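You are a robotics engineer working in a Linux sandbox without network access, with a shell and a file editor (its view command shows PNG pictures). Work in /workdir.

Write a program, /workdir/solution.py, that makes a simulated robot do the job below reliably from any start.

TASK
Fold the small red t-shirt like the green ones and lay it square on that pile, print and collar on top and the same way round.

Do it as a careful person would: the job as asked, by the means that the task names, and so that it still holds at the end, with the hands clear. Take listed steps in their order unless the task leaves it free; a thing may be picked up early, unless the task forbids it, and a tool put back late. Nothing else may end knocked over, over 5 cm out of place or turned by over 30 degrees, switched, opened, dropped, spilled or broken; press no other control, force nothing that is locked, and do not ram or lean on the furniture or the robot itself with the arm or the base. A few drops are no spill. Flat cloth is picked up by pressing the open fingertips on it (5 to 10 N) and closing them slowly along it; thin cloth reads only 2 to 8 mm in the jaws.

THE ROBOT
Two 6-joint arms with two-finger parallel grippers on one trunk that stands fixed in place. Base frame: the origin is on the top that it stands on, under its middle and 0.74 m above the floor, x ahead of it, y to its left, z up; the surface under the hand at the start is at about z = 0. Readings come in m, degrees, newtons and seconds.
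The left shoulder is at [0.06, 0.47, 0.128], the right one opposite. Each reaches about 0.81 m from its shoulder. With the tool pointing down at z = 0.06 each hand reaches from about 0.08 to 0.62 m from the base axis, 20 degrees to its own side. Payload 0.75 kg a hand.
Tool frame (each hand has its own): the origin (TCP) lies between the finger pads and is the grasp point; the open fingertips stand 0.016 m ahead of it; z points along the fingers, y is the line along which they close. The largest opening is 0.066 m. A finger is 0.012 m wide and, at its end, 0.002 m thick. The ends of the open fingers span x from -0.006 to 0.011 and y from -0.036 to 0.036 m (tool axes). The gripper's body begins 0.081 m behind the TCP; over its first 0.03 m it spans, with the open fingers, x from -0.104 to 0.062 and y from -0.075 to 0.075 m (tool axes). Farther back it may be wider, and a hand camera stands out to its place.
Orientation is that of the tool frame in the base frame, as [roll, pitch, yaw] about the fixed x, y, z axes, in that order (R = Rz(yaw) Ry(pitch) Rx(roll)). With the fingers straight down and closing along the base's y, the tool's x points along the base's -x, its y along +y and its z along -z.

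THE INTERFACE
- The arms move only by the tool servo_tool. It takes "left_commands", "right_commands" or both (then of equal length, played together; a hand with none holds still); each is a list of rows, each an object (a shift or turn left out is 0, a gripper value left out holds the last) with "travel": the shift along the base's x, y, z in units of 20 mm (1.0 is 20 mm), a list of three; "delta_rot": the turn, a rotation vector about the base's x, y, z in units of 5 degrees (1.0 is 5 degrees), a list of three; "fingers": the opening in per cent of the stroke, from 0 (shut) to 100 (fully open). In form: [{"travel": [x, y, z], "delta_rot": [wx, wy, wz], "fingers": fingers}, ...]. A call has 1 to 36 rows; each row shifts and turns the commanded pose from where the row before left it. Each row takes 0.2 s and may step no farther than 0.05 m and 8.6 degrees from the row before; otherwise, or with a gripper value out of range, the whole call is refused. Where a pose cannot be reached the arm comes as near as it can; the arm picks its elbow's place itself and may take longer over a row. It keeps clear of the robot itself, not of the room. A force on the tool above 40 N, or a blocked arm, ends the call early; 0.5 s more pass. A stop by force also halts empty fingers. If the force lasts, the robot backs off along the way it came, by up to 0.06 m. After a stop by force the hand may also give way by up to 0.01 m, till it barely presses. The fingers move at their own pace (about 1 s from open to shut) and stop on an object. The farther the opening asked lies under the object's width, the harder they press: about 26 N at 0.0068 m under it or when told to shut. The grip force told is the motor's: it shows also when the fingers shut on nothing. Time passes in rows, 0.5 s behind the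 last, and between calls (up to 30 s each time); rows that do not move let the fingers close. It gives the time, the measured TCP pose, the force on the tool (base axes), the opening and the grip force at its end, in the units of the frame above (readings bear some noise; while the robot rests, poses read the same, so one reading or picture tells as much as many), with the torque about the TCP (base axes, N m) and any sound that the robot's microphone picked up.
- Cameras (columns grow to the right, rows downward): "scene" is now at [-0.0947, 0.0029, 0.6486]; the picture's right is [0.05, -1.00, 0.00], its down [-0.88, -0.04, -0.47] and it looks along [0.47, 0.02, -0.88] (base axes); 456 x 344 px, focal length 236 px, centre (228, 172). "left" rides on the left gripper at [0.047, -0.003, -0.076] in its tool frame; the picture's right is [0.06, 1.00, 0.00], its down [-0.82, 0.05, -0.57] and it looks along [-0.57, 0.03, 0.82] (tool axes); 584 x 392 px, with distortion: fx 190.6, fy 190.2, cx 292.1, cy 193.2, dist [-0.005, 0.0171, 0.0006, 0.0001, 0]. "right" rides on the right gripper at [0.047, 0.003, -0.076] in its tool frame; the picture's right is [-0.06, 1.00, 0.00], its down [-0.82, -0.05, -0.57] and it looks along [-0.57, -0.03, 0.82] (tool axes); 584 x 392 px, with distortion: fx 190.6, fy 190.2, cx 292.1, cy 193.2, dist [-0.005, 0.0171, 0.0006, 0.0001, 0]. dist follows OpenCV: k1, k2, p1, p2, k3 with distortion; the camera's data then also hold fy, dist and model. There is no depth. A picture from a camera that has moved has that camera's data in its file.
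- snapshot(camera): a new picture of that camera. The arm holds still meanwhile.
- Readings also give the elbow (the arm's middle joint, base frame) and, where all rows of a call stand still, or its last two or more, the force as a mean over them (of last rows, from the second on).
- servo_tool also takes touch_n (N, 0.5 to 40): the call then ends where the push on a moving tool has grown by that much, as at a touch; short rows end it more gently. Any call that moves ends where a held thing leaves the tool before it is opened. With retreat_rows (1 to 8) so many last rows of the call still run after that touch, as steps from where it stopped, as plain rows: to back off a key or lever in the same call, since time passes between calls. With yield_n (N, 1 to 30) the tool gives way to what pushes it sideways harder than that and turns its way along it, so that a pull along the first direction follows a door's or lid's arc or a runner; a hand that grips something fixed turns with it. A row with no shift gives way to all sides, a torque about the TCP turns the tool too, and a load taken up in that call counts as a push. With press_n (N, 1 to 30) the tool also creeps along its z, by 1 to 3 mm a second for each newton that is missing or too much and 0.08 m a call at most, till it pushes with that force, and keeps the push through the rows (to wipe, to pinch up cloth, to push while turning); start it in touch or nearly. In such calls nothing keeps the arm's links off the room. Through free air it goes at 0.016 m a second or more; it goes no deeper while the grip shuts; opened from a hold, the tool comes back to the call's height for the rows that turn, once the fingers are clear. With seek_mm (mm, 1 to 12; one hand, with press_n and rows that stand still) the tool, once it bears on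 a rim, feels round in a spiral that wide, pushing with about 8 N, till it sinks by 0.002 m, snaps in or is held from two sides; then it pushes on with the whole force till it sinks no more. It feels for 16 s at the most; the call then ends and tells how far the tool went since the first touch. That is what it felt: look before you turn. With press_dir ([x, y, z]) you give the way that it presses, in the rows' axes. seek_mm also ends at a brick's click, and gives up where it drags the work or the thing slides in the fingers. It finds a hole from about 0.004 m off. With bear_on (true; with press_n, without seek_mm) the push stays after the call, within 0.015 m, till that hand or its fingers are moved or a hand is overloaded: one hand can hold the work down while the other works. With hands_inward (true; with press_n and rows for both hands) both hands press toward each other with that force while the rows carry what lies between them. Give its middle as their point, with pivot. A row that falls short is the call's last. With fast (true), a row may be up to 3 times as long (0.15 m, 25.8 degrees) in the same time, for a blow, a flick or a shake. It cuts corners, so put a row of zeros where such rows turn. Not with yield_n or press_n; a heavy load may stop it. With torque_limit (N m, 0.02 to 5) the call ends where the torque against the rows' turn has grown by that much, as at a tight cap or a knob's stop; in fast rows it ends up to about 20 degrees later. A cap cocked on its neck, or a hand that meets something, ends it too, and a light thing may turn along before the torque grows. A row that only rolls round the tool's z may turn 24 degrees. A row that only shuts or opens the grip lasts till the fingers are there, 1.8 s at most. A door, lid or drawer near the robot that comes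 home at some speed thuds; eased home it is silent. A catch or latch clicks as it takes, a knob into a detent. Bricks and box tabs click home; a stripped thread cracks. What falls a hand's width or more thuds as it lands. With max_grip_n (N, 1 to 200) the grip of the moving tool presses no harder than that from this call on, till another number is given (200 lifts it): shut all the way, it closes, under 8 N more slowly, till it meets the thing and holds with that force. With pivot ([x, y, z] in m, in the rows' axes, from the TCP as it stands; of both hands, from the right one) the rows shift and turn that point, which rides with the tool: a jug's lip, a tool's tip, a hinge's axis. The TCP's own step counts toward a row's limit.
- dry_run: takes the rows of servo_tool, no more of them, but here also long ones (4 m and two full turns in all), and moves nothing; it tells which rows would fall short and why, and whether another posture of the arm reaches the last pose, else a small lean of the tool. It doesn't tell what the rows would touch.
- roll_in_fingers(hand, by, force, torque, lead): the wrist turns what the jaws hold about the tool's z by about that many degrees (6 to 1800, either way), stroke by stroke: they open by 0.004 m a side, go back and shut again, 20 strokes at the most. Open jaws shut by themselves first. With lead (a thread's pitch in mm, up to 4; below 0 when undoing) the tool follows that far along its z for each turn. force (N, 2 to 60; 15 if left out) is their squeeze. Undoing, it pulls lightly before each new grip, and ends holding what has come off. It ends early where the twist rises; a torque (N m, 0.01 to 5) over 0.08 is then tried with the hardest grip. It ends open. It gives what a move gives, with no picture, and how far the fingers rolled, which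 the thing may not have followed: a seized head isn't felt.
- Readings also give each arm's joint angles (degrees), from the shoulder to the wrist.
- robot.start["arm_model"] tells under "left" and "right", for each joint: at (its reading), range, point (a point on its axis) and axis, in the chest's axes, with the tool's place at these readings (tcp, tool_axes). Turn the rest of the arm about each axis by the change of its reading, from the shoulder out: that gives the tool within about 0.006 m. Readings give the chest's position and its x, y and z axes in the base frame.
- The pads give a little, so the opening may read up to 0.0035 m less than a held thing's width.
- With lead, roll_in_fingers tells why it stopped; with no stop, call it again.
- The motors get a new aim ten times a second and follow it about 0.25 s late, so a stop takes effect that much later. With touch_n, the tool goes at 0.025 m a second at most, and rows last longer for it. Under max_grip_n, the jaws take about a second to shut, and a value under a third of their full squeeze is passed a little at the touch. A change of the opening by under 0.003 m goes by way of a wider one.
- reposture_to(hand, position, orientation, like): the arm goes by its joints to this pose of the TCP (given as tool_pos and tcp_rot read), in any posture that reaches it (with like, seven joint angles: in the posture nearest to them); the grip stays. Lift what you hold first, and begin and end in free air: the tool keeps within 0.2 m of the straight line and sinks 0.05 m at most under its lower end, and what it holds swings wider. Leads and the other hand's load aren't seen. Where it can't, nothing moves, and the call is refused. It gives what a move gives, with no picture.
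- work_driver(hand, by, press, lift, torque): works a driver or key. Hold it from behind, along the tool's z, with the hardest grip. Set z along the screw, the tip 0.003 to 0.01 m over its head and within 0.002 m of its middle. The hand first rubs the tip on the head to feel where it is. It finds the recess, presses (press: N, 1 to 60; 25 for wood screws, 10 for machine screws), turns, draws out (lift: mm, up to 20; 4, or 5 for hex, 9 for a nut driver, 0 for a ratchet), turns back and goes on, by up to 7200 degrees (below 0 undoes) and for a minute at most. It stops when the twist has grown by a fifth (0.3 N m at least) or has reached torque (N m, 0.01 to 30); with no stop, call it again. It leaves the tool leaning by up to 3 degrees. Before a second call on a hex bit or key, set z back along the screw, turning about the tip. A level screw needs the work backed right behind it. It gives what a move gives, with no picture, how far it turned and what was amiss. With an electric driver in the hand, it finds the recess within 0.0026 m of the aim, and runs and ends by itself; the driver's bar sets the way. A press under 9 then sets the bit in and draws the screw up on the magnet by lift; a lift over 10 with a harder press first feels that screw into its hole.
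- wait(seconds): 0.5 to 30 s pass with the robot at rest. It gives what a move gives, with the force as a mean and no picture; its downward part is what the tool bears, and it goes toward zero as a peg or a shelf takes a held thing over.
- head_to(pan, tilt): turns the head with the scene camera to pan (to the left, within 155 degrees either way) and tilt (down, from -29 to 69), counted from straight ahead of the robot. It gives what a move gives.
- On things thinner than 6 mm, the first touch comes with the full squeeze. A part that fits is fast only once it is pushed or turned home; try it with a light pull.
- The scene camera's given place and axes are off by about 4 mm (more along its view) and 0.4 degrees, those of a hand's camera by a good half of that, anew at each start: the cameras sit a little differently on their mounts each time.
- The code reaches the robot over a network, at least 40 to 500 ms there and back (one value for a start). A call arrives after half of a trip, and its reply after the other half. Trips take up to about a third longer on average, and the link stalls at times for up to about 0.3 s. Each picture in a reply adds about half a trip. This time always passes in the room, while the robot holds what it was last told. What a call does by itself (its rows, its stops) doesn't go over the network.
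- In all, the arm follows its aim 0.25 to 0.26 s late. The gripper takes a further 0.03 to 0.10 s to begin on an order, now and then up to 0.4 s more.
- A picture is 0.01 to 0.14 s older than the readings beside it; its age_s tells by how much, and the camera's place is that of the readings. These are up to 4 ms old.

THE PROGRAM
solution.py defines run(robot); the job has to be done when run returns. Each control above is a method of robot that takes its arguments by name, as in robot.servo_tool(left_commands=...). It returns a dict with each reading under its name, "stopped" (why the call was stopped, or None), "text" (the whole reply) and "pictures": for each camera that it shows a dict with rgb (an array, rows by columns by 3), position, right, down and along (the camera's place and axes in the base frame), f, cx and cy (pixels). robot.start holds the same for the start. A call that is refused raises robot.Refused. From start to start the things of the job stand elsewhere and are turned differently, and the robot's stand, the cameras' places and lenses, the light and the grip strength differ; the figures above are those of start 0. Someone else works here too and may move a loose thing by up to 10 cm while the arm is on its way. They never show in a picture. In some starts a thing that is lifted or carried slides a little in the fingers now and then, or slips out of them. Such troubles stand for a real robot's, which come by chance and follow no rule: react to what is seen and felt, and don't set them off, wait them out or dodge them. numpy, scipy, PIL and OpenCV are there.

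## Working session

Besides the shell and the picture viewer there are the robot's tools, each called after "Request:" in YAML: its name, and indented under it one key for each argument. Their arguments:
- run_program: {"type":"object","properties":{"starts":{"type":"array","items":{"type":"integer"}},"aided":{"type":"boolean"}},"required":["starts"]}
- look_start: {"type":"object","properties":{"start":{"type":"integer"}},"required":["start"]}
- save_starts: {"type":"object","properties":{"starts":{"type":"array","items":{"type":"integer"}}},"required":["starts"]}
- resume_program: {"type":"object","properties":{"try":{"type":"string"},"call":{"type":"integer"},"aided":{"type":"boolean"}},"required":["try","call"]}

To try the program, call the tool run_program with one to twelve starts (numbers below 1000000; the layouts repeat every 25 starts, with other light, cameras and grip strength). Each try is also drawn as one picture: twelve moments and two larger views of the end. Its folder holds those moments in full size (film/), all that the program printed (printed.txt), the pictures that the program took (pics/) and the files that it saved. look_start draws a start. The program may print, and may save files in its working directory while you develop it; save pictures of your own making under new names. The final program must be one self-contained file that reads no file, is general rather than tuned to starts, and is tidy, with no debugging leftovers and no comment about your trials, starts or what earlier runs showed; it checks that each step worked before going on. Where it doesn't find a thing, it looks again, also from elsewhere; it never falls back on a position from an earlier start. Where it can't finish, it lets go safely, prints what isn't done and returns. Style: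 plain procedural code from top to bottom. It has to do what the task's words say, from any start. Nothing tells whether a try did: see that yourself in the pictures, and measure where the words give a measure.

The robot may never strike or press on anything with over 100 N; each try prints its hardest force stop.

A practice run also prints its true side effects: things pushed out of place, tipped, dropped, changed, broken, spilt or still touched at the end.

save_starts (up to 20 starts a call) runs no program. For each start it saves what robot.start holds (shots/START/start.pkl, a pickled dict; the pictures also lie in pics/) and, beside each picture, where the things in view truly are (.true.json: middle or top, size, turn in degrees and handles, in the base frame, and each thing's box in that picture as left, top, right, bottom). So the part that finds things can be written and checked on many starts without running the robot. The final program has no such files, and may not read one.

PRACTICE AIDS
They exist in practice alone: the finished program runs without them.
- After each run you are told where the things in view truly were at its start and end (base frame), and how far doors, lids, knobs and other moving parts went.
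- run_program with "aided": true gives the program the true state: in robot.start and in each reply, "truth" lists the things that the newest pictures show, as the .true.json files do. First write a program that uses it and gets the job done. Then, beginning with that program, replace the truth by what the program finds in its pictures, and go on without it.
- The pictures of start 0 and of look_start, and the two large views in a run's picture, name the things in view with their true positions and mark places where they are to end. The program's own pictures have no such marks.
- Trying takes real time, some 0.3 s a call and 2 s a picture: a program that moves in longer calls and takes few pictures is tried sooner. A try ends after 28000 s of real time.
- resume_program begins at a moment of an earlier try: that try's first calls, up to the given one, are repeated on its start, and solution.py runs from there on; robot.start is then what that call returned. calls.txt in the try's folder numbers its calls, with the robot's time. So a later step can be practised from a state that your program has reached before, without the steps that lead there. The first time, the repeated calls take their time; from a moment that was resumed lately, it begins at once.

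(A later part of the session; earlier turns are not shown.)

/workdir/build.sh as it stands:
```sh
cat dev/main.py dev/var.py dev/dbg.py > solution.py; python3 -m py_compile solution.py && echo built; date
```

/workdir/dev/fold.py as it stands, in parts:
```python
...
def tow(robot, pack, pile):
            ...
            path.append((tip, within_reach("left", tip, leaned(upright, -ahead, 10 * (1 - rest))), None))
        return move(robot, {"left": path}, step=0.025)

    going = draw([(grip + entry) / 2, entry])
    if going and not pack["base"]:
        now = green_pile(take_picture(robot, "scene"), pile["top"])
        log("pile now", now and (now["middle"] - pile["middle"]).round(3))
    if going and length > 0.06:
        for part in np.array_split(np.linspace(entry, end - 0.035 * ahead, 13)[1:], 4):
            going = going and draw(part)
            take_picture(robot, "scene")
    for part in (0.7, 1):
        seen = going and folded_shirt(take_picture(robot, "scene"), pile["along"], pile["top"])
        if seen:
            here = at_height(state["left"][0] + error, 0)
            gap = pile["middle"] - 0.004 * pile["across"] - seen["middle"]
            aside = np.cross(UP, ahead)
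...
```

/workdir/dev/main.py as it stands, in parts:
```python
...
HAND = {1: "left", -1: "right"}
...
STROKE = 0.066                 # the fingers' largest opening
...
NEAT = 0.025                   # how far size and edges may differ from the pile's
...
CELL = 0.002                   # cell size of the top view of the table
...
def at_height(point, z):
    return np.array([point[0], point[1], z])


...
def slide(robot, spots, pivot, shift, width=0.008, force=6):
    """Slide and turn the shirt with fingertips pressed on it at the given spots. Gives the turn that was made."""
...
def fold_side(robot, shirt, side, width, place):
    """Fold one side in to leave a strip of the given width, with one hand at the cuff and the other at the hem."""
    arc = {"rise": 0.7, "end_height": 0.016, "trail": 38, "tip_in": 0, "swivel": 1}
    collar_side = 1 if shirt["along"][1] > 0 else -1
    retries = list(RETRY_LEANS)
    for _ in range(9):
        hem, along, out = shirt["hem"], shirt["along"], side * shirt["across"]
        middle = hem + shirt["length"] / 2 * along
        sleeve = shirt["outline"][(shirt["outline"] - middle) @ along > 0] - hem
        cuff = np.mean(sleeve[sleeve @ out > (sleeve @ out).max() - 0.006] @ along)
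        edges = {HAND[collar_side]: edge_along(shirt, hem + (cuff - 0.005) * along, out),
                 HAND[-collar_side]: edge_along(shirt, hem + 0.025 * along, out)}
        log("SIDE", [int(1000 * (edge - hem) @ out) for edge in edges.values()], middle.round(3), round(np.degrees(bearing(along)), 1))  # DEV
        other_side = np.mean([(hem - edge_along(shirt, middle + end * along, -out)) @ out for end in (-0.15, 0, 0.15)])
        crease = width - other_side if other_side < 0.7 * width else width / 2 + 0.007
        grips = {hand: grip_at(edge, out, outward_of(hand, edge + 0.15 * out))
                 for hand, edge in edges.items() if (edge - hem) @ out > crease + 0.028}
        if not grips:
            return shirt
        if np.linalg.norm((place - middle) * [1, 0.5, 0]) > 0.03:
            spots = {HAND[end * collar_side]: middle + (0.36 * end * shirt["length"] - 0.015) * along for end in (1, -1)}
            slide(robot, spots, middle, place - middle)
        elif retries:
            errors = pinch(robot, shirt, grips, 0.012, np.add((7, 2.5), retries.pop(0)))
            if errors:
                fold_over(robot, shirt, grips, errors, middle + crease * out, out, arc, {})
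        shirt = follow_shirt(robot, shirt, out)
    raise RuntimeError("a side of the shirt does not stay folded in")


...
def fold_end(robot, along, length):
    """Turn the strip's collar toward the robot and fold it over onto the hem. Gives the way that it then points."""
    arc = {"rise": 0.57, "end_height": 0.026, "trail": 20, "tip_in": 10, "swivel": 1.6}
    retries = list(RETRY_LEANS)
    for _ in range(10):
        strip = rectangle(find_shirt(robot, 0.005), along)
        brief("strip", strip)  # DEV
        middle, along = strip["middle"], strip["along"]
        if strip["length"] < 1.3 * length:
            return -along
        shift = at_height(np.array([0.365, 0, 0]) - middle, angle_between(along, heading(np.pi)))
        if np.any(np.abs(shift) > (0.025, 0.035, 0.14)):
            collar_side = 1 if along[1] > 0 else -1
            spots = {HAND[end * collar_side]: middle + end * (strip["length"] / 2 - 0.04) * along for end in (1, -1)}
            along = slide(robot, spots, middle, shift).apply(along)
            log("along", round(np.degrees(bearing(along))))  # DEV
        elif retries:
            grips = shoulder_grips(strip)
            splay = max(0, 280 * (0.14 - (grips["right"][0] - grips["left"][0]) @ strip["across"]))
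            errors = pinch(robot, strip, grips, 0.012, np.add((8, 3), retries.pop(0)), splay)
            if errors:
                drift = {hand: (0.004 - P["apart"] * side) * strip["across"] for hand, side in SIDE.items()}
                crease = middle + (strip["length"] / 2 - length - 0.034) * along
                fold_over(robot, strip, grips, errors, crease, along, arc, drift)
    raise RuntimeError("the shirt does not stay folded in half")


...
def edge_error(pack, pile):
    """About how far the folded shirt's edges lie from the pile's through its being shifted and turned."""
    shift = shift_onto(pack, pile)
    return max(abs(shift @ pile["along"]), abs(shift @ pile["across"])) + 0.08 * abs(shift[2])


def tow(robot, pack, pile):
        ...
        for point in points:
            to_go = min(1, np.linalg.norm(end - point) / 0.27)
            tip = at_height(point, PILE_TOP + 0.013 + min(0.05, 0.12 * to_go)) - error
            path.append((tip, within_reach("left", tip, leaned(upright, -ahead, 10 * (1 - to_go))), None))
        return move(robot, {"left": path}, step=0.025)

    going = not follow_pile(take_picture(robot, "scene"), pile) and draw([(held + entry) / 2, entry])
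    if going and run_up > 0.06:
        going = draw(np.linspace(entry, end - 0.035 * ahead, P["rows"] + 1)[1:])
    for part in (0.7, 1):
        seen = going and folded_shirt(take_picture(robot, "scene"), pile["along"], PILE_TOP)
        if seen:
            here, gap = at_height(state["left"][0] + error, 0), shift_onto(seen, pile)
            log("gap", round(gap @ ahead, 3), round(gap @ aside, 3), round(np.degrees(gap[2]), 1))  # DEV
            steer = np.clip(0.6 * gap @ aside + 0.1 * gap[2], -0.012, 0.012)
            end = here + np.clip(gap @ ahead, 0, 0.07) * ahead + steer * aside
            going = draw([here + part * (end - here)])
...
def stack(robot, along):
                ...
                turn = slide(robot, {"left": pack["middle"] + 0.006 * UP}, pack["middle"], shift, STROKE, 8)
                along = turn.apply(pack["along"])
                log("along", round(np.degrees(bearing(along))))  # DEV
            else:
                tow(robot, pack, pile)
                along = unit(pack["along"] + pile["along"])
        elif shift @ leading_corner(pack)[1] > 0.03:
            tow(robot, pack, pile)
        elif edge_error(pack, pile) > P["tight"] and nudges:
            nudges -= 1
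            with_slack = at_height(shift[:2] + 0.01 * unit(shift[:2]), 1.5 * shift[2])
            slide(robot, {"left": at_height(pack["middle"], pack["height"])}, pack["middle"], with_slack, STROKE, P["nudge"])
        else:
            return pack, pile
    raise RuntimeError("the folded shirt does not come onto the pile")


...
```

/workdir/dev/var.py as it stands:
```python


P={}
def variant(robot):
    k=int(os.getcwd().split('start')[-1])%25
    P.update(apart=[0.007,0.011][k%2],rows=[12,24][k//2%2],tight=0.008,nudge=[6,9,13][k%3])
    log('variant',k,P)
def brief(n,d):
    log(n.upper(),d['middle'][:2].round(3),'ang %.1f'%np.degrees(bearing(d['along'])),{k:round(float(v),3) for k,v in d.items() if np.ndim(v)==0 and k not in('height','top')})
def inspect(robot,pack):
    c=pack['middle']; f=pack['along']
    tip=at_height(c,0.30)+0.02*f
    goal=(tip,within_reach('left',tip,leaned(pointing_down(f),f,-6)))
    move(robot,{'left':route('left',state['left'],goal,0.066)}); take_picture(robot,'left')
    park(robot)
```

```bash
cd /workdir; sed -n 315,650p dev/main.py
```

```text
def patch_of(mask, height):
    """The largest blot of a top view: its middle, its outline and a map of distances to that outline."""
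    contour = largest_blot(mask)
    if contour is None or cv2.contourArea(contour) * CELL ** 2 < 0.012:
        return None
    mask = cv2.drawContours(np.zeros_like(mask), [contour], 0, 1, -1)
    outside = cv2.distanceTransform(1 - mask, cv2.DIST_L2, 5)
    inside = cv2.distanceTransform(mask, cv2.DIST_L2, 5)
    distance = cv2.GaussianBlur(np.where(mask, 0.5 - inside, outside - 0.5) * CELL, (0, 0), 1.2)
    return {"middle": MAP[mask > 0].mean(axis=0), "outline": MAP[contour[:, 0, 1], contour[:, 0, 0]],
            "distance": distance, "height": height}


def distance_to(patch, points):
    """Distance from a patch's outline: below zero inside it."""
    cells = (points - MAP[0, 0])[:, :2].T / CELL
    return map_coordinates(patch["distance"], cells, order=1, mode="nearest", output=float)


def edge_along(patch, start, direction):
    """Where a line from a point inside a patch leaves it."""
    line = start + np.outer(np.arange(0, 0.5, 0.001), direction)
    inside = np.flatnonzero(distance_to(patch, line) < 0)
    if len(inside) == 0:
        raise RuntimeError("the shirt does not lie as expected")
    return at_height(line[inside[-1]], patch["height"])


def footprint(picture, score, bottom, top):
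    """The plan of a thick, convex thing: what its silhouettes at its bottom and at its top have in common."""
    common = np.ones(MAP.shape[:2], np.uint8)
    for height in (bottom, top):
        contour = largest_blot(from_above(picture, score, height))
        if contour is None:
            return None
        common &= cv2.fillConvexPoly(np.zeros_like(common), cv2.convexHull(contour), 1)
    return patch_of(common, (bottom + top) / 2)


def rectangle(patch, roughly):
    """A patch with the middle, axes and size of a folded shirt whose collar lies roughly in the given direction."""
    rim = patch["outline"] - patch["middle"]
    angles = bearing(roughly) + np.radians(np.arange(-45, 45))
    angle = min(angles, key=lambda a: np.ptp(rim @ heading(a)) * np.ptp(rim @ heading(a + np.pi / 2)))
    for _ in range(2):
        u, v = rim @ heading(angle), rim @ heading(angle + np.pi / 2)
        sides = [(np.abs(u) < 0.33 * np.ptp(u)) & (sign * v > 0) for sign in (1, -1)]
        angle += np.mean([np.polyfit(u[side], v[side], 1)[0] for side in sides])
    along, across = heading(angle), heading(angle + np.pi / 2)
    left, right = (np.mean(rim[side] @ across) for side in sides)
    low, high = np.percentile(rim @ along, [4, 99.5])
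    return dict(patch, middle=patch["middle"] + (low + high) / 2 * along + (left + right) / 2 * across,
                along=along, across=across, length=high - low + CELL, width=left - right + CELL)


def print_on(picture, score, patch, height):
    """The middle of the print on a folded shirt, or None if no print shows."""
    printed = from_above(picture, -score, height) & (patch["distance"] < -0.008)
    return MAP[printed > 0].mean(axis=0) if printed.sum() >= 50 else None


def green_pile(picture):
    """The pile's rectangle; its collar is at the end away from the print."""
    score = greenness(picture)
    patch = footprint(picture, score, 0.2 * PILE_TOP, 0.85 * PILE_TOP)
    printed = patch and print_on(picture, score, patch, PILE_TOP)
    if printed is None:
        return None
    silhouette = from_above(picture, score, patch["height"]) & (patch["distance"] < 0.04)
    return dict(rectangle(patch, patch["middle"] - printed), silhouette=silhouette)


def follow_pile(picture, pile):
    """Bring the pile's place up to date, though most of it may be hidden. Tells if it has been moved."""
    green = from_above(picture, greenness(picture), pile["height"])
    nearby = np.linalg.norm(MAP - pile["middle"], axis=-1) < 0.26
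    log("pile strays", np.sum(nearby & (cleaned(green, 7) > widened(pile["silhouette"], 9))))  # DEV
    if np.sum(nearby & (cleaned(green, 7) > widened(pile["silhouette"], 9))) < 300:
        return False
    evidence = green - from_above(picture, woodiness(picture), pile["height"]).astype(np.float32)
    fit = cv2.matchTemplate(np.pad(evidence, 60), pile["silhouette"].astype(np.float32), cv2.TM_CCORR)
    cells = np.subtract(np.unravel_index(fit.argmax(), fit.shape), 60)
    pile.update(middle=pile["middle"] + at_height(CELL * cells, 0), silhouette=np.roll(pile["silhouette"], cells, (0, 1)))
    return True


def folded_shirt(picture, roughly, base):
    """The rectangle of the folded red shirt, taken to lie on a surface of the given height."""
    patch = footprint(picture, redness(picture), base + 0.004, base + 0.016)
    return patch and dict(rectangle(patch, roughly), base=base)


def spread_shirt(patch):
    """A patch with the axes, hem and length of the spread shirt, found from its mirror symmetry."""
    middle = patch["middle"]
    rim = patch["outline"] - middle

    def asymmetry(angle):
        across = np.cross(UP, heading(angle))
        return np.abs(distance_to(patch, middle + rim - 2 * np.outer(rim @ across, across))).mean()

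    along = heading(min(np.radians(np.arange(-90, 90, 0.5)), key=asymmetry))
    across = np.cross(UP, along)
    if rim[np.argmax(np.abs(rim @ across))] @ along < 0:
        along, across = -along, -across
    u, v = rim @ along, rim @ across
    hem = np.median(u[(u < 0) & (np.abs(v) < 0.5 * v.max())]) - CELL / 2
    return dict(patch, hem=middle + hem * along, along=along, across=across, length=u.max() - hem, span=np.ptp(v))


def search(robot, what, finder):
    """Look for a thing with the hands out of the way, turning the head till all of it shows."""
    if any(state[hand][0][2] < 0.27 for hand in SIDE):
        park(robot)
    for pan, tilt in ((12, 55), (-15, 55), (38, 50), (5, 40), (12, 68)):
        if np.abs(np.subtract(state["reading"]["head pan, tilt"], (pan, tilt))).max() > 2:
            state["reading"] = robot.head_to(pan=pan, tilt=tilt)
        state["scene"] = picture = take_picture(robot, "scene")
        found = finder(picture)
        if found is not None:
            pixels = pixels_of(picture, found["outline"] + found["height"] * UP)
            if (pixels > 6).all() and (pixels < np.array(picture["rgb"].shape[1::-1]) - 7).all():
                return found
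    raise RuntimeError(what + " is not in view")


def find_shirt(robot, height):
    return search(robot, "the red shirt",
                  lambda picture: patch_of(from_above(picture, redness(picture), height), height))


def find_folded(robot, roughly, base):
    return search(robot, "the red shirt", lambda picture: folded_shirt(picture, roughly, base))


def find_pile(robot):
    return search(robot, "the green pile", green_pile)


def shirt_has_moved(robot):
    """Whether red shows where there was none at the last search."""
    before, now = (cleaned(redness(picture) > 0, 3) for picture in (state["scene"], take_picture(robot, "scene")))
    log("shirt strays", round(np.sum(now > widened(before, 5)) / before.sum(), 3))  # DEV
    return np.sum(now > widened(before, 5)) > 0.03 * before.sum()


def room_around(picture):
    """A map of distances to whatever is neither bare table nor the red shirt."""
    r, g, b = cv2.split(cv2.GaussianBlur(picture["rgb"], (0, 0), 0.8))
    free = from_above(picture, np.minimum(r - 1.15 * b, r - g), 0)
    free = cv2.morphologyEx(free, cv2.MORPH_CLOSE, np.ones((9, 9)))
    return {"distance": CELL * cv2.distanceTransform(free, cv2.DIST_L2, 5)}


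def rim_rays(picture):
    """Sight lines to the places where red cloth borders on the bare table."""
    score = redness(picture)
    red = cleaned(score > 0, 3)
    other = cleaned((woodiness(picture) < 0) & (red == 0), 2)
    other[[0, -1]] = other[:, [0, -1]] = 1
    rim = (red & widened(1 - red, 3)) > widened(other, 7)
    slope = np.stack(np.gradient(score), axis=-1)[rim]
    refined = np.argwhere(rim) - np.clip(slope * (score[rim] / ((slope ** 2).sum(axis=1) + 1e-6))[:, None], -1, 1)
    return rays_of(picture, refined[::1 + len(refined) // 400, ::-1]) if len(refined) >= 30 else None


def outline_error(robot, hand, patch, spot):
    """How far the hand truly is from its reading: match the shirt's outline in its camera to the scene's."""
    picture = take_picture(robot, hand)
    rays = rim_rays(picture)
    if rays is None:
        return None
    tip = measured(hand)[0]

    def rim(error):
        spin = Rotation.from_rotvec(error[3:])
        eye = tip + error[:3] + spin.apply(picture["position"] - tip)
        points = on_plane(eye, spin.apply(rays), patch["height"])
        return points, 0.002 + 0.05 * ((points - eye) @ picture["along"]) ** 2

    def misfit(error):
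        points, blur = rim(error)
        terms = distance_to(patch, points) / blur
        return np.concatenate([terms / (1 + terms ** 2) ** 0.3, error[:3] / 0.004, error[3:] / 0.02])

    error = least_squares(misfit, np.zeros(6), x_scale=[0.005] * 3 + [0.03] * 3, max_nfev=30).x
    points, blur = rim(error)
    misses = np.abs(distance_to(patch, points))
    log("hand_error", hand, np.round(error[:3] * 1000, 1), np.round(np.degrees(error[3:]), 1), np.mean(misses < 2 * blur).round(2))  # DEV
    if np.mean(misses < 2 * blur) < 0.55 or np.linalg.norm(error[:3]) > 0.045:
        return None
    near = points[(np.linalg.norm(points - spot, axis=1) < 0.05) & (misses < 0.015)]
    local = least_squares(lambda shift: np.append(distance_to(patch, near + at_height(shift, 0)), shift), [0.0, 0.0],
                          x_scale=0.005, max_nfev=10).x
    return at_height(error[:2] + local, 0), Rotation.from_rotvec(error[3:])


def corner_error(robot, hand, patch, spot):
    """How far the hand truly is from its reading, judged by where its camera sees a corner of the folded shirt."""
    picture = take_picture(robot, hand)
    red = cleaned(redness(picture) > 0, 5)
    if not red.any():
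        return None
    seen = on_plane(picture["position"], rays_of(picture, np.argwhere(red)[:, ::-1]), patch["height"])
    out = unit(at_height(spot - patch["middle"], 0))
    corners = []
    for points in (patch["outline"], seen):
        points = points[np.linalg.norm((points - spot)[:, :2], axis=1) < 0.08]
        if len(points) < 10:
            return None
        reach = points @ out
        flanks = points[reach > reach.max() - 0.016] @ np.cross(UP, out)
        corners.append(reach.max() * out + (flanks.min() + flanks.max()) / 2 * np.cross(UP, out))
    log("corner_error", np.round((corners[0] - corners[1]) * 1000, 1))  # DEV
    if np.linalg.norm(corners[0] - corners[1]) > 0.045:
        return None
    return corners[0] - corners[1], Rotation.identity()


def track(picture, patch, pivot, out, guess):
    """How the part of the shirt that stays on the table, inside the pivot, has slid since `patch` was seen."""
    rays = rim_rays(picture)
    if rays is None:
        return guess
    seen = on_plane(picture["position"], rays, patch["height"])
    seen = seen[(seen - shifted(pivot, pivot, guess)) @ yawed(guess[2]).apply(out) < -0.02]

    def misfit(shift, scale):
        terms = distance_to(patch, pivot + yawed(-shift[2]).apply(seen - pivot - at_height(shift, 0))) / scale
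        return np.concatenate([terms / (1 + terms ** 2) ** 0.4, (shift - guess) / [0.02, 0.02, 0.05]])

    shift = guess
    for scale in (0.02, 0.006, 0.002):
        shift = least_squares(misfit, shift, args=(scale,), x_scale=[0.01, 0.01, 0.05], max_nfev=20).x
    log("track", np.round(guess, 3), np.round(shift, 3), len(seen), np.mean(np.abs(misfit(shift, 0.002)) < 1).round(2))  # DEV
    return shift


def follow_shirt(robot, shirt, out):
    """Look again, and bring the shirt's axes up to date from the side that lies opposite `out`."""
    patch = find_shirt(robot, 0.003)
    guess = sum(((patch["outline"] @ axis).min() - (shirt["outline"] @ axis).min()) * axis
                for axis in (out, shirt["along"]))
    pivot = shirt["hem"] + shirt["length"] / 2 * shirt["along"] + 0.07 * out
    shift = track(state["scene"], shirt, pivot, out, guess)
    return {**shirt, **patch, "hem": shifted(shirt["hem"], pivot, shift),
            "along": yawed(shift[2]).apply(shirt["along"]), "across": yawed(shift[2]).apply(shirt["across"])}


# ---------------------------------------------------------------- handling the cloth

def slide(robot, spots, pivot, shift, width=0.008, force=6):
    """Slide and turn the shirt with fingertips pressed on it at the given spots. Gives the turn that was made."""
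    count = 2 + int((np.linalg.norm(shift[:2]) + 0.22 * abs(shift[2])) / 0.025)
    between = np.mean(list(spots.values()), axis=0)
    paths = {}
    for hand, spot in spots.items():
        facing = bearing(outward_of(hand, pivot + at_height(shift, 0) / 2)) - shift[2] / 2
        paths[hand] = []
        for t in np.linspace(0, 1, count + 1):
            point = shifted(spot + 0.025 * min(1, 3 * t) * (spot - between), pivot, t * shift)
            turn = pointing_down(heading(facing + t * shift[2]))
            paths[hand].append((point, within_reach(hand, point + 0.02 * outward_of(hand, point), turn)))
    above = {hand: (path[0][0] + 0.035 * UP, path[0][1]) for hand, path in paths.items()}
    if not travel(robot, above, dict.fromkeys(spots, width)) or shirt_has_moved(robot):
        return yawed(0)
    press(robot, {hand: path[0] for hand, path in paths.items()}, force)
    for hand, path in paths.items():
        paths[hand] = [(at_height(point, state[hand][0][2]), turn, None) for point, turn in path[1:]]
    move(robot, paths, press_n=force - 1, press_dir=[0, 0, -1])
    log("SLID")  # DEV
    move(robot, {hand: [(state[hand][0] + 0.06 * UP, state[hand][1], None)] for hand in spots}, step=0.025)
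    return yawed(np.mean([(state[hand][1] * above[hand][1].inv()).as_rotvec()[2] for hand in spots]))


def grip_at(edge, out, toward):
    """A place on the shirt's edge, the way out of the cloth there, and the way along it that the hand faces."""
    return edge, out, np.cross(UP, out) * np.sign(np.cross(UP, out) @ toward)


def close_on_cloth(robot, grips, widths, leans):
    """Shut the pressed fingers slowly, easing their lean so that the inner one stays down on the cloth."""
    turns = {hand: state[hand][1] for hand in grips}
    closed = 0
    for _ in range(3):
        paths = {hand: [] for hand in grips}
        for hand, (_, out, _) in grips.items():
            sink = widths[hand] / 2 * np.radians(leans[0] - 2)
            for t in steps(8)[int(8 * closed):]:
                tip = state[hand][0] - sink * ((1 - closed) ** 2 - (1 - t) ** 2) * UP
                turn = leaned(turns[hand], out, (leans[0] - leans[1]) * min(1, 1.6 * t))
                paths[hand].append((tip, turn, (1 - t) * widths[hand]))
        if move(robot, paths, rest=2):
            return
        closed = np.clip(min(1 - opening(hand) / widths[hand] for hand in grips), 0, 0.9)
        bear_down(robot, grips, PINCH_FORCE)


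def pinch(robot, patch, grips, depth, leans, splay=0, locate=outline_error, hover=0.07):
    """Pinch up the shirt's edge at each hand's place, with one finger `depth` inside it and the other outside.

    `leans` is the fingers' lean toward the cloth before and after they close; `splay` leans two wrists apart.
    Gives how far each hand truly is from its reading, or None if a hand got no hold.
    """
    goals, above, widths, errors = {}, {}, {}, {}
    for hand, (edge, out, facing) in grips.items():
        rim = [(edge_along(patch, edge - 0.06 * out + aside * facing, out) - edge) @ out
               for aside in (-0.007, 0, 0.006)]
        widths[hand] = min(0.06, 2 * (np.ptp(rim) + depth + 0.007))
        tip = edge + (max(rim) + 0.007 - widths[hand] / 2) * out
        turn = within_reach(hand, tip, leaned(leaned(pointing_down(facing), -facing, splay), -out, leans[0]), facing)
        goals[hand] = (tip, turn)
        above[hand] = (tip - hover * turn.apply(UP) + 0.002 * splay * facing, turn)
    if not travel(robot, above, widths) or shirt_has_moved(robot):
        return None
    for hand, (tip, turn) in goals.items():
        found = locate(robot, hand, patch, grips[hand][0])
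        if found is None:
            return None
        errors[hand], twist = found
        goals[hand] = (tip - errors[hand], within_reach(hand, tip - errors[hand], twist.inv() * turn, grips[hand][2]))
    press(robot, goals, PINCH_FORCE)
    close_on_cloth(robot, grips, widths, leans)
    log("PINCH", [round(opening(hand) * 1000, 1) for hand in grips], "of", [int(widths[hand] * 1000) for hand in grips], round(splay, 1))  # DEV
    if all(opening(hand) >= CLOTH for hand in grips):
        return {hand: at_height(errors[hand], 0.001 - measured(hand)[0][2]) for hand in grips}
    move(robot, {hand: [(state[hand][0] + rise * UP, state[hand][1], part * widths[hand])
                        for rise, part in ((0.004, 0.3), (0.008, 0.7), (0.02, 1), (0.05, 1))] for hand in grips})
    return None


def fold_over(robot, patch, grips, errors, crease, out, arc, drift):
    """Carry the pinched edge in an arc over the crease, set it down and let go.

    If a hand loses its hold on the way, the edge is laid down on the side of the crease that is nearer.
```

```bash
cd /workdir; cp dev/main.py dev/main_before_final.py
python3 - <<'E'
s=open('dev/main.py').read()
def rep(a,b):
    global s
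    assert s.count(a)==1,(a,s.count(a))
    s=s.replace(a,b)
rep('(0.004 - P["apart"] * side)','(0.008 - 0.009 * side)')
rep('np.linspace(entry, end - 0.035 * ahead, P["rows"] + 1)[1:]','np.linspace(entry, end - 0.035 * ahead, 13)[1:]')
rep('edge_error(pack, pile) > P["tight"] and nudges','edge_error(pack, pile) > 0.45 * NEAT and nudges')
rep('''            slide(robot, {"left": at_height(pack["middle"], pack["height"])}, pack["middle"], with_slack, STROKE, P["nudge"])
''','''            slide(robot, {"left": at_height(pack["middle"], pack["height"])}, pack["middle"], with_slack, STROKE, 13)
''')
rep('''    pile.update(middle=pile["middle"] + at_height(CELL * cells, 0), silhouette=np.roll(pile["silhouette"], cells, (0, 1)))
''','''    pile["middle"] = pile["middle"] + at_height(CELL * cells, 0)
    pile["silhouette"] = np.roll(pile["silhouette"], cells, (0, 1))
''')
rep('''            spots = {HAND[end * collar_side]: middle + (0.36 * end * shirt["length"] - 0.015) * along for end in (1, -1)}
''','''            spots = {HAND[end * collar_side]: middle + (0.36 * end * shirt["length"] - 0.015) * along
                     for end in (1, -1)}
''')
open('dev/main.py','w').write(s)
E
grep -n 'P\["' dev/main.py; grep -v '# DEV$' dev/main.py | awk 'length>120{print NR": "length}'; sh build.sh; cat dev/dbg.py; cat mock.py | head -60
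```

```text
built
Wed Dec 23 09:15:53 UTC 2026


# ---- development only
import os, time, pickle
_log=open('log.txt','w'); _t0=time.time(); _n=[0]; _rec=[]
def log(*a):
    print(*a,file=_log,flush=True)
class _Spy:
    def __init__(s,r): s._r=r; s.start=r.start; s.Refused=r.Refused
    def __getattr__(s,n):
        f=getattr(s._r,n)
        def g(**k):
            r=f(**k); _n[0]+=1
            ex=[l for l in r['text'].split('\n') if not l.startswith(('left','right','chest','head','clock','taken','stops so'))]
            m='#%d %s t=%s real=%d'%(_n[0],n,r.get('clock'),time.time()-_t0)
            if n=='snapshot':
                m+=' '+k['camera']; _rec.append((_n[0],k['camera'],r['pictures'][k['camera']],{a:b for a,b in state['reading'].items() if a!='pictures'},r.get('truth')))
            for h in SIDE:
                if h+'_commands' in k or k.get('hand')==h:
                    R=Rotation.from_euler('xyz',r[h+'_tcp_rot'],degrees=True); tip=np.array(r[h+'_tool_pos'])+TIP*R.apply(UP)
                    m+=' | %s n=%d tip %s lag %s F %s w %.1f'%(h[0],len(k.get(h+'_commands',[])),np.round(tip*1000).astype(int),np.round((tip-state[h][0])*1000).astype(int),r[h+'_contact_force'],r[h+'_width']*1000)
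            log(m,*ex)
            return r
        return g
_run=run
def run(robot):
    log(os.getcwd())
    try: _run(_Spy(robot))
    except Exception:
        import traceback; log(traceback.format_exc()); print(traceback.format_exc()[-300:])
    finally: pickle.dump(_rec,open('rec.pkl','wb'))
# exercise the code paths with recorded pictures and an ideal arm
import os,sys,pickle,numpy as np,traceback
os.chdir('/tmp/m_start1'); sys.path.insert(0,'/workdir')
import solution as S
from scipy.spatial.transform import Rotation as Ro
class M:
    Refused=KeyError
    def __init__(s,run,k):
        s.R={r[0]:r for r in pickle.load(open(f'/workdir/runs/{run}_start{k}/rec.pkl','rb'))}
        s.start=pickle.load(open(f'/workdir/shots/{k}/start.pkl','rb')); s.r={k:v for k,v in s.start.items()}; s.r['stopped']=None; s.r['text']=''; s.seq=[]
    def servo_tool(s,**k):
        for h in S.SIDE:
            for row in k.get(h+'_commands',[]):
                t=np.array(row.get('travel',[0,0,0]))*.02; w=np.array(row.get('delta_rot',[0,0,0]))*5
                assert np.linalg.norm(t)<=.05 and np.linalg.norm(w)<=8.6
                s.r[h+'_tool_pos']=list(s.r[h+'_tool_pos']+t); s.r[h+'_tcp_rot']=list((Ro.from_rotvec(w,degrees=True)*Ro.from_euler('xyz',s.r[h+'_tcp_rot'],degrees=True)).as_euler('xyz',degrees=True))
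                if 'fingers' in row: s.r[h+'_width']=max(.002,row['fingers']*.00066)
            s.r[h+'_contact_force']=[0,0,round(max(0,(0.02-s.r[h+'_tool_pos'][2])*1500),1)]
        return dict(s.r)
    def reposture_to(s,hand,position,orientation,like): s.r[hand+'_tool_pos']=position; s.r[hand+'_tcp_rot']=orientation; return dict(s.r)
    def head_to(s,pan,tilt): s.r['head pan, tilt']=[pan,tilt]; return dict(s.r)
    def snapshot(s,camera):
        if camera=='scene' and s.r['left_tool_pos'][2]>.27 and s.seq: s.cur=s.seq.pop(0)
        return {'text':'','pictures':{camera:s.R[s.cur][2]}}
def setup(run,k):
    m=M(run,k); r=S._Spy(m); S.state['reading']=m.start
    S.state['shoulder']={h:np.add(m.start['chest position'],m.start['arm_model'][h]['point'][1]) for h in S.SIDE}
    for h in S.SIDE: S.state[h]=S.measured(h)
    S.variant(r); S.park(r)
    return m,r
def t(f):
    try: return f()
    except Exception: print(traceback.format_exc()[-500:])
if __name__=='__main__':
    m,r=setup('013',5); ideal=lambda *a:(np.zeros(3),Ro.identity()); S.corner_error=ideal; S.pinch.__defaults__=(0,ideal,0.07)
    k=[k for k,v in m.R.items() if v[1]=='scene' and v[3]['left_tool_pos'][2]>0.27]; print(k)
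    m.seq=k[1:3]; sh=t(lambda:S.lay_sideways(r))
    m.seq=[k[3]]*3; t(lambda:S.fold_side(r,sh,-1 if sh['across'][0]>0 else 1,0.18,sh['hem']+sh['length']/2*sh['along']))
    m.seq=k[6:9]; print(t(lambda:S.fold_end(r,sh['along'],0.21)))
    m.seq=k[9:]; print(t(lambda:S.flaws_of(*S.stack(r,S.heading(0)))))
    m.r['left_finger_force']=20; S.state['reading']=m.r; t(lambda:S.give_up(r))
    n=[n for n,v in m.R.items() if v[1]=='left'][0]; m.cur=n; S.state['reading']=m.R[n][3]; print(S.outline_error(r,'left',sh,sh['hem']))
    S.state['reading']=m.r; m.seq=[106]; t(lambda:S.tow(r,S.find_folded(r,S.heading(0),0),S.find_pile(r)))
```

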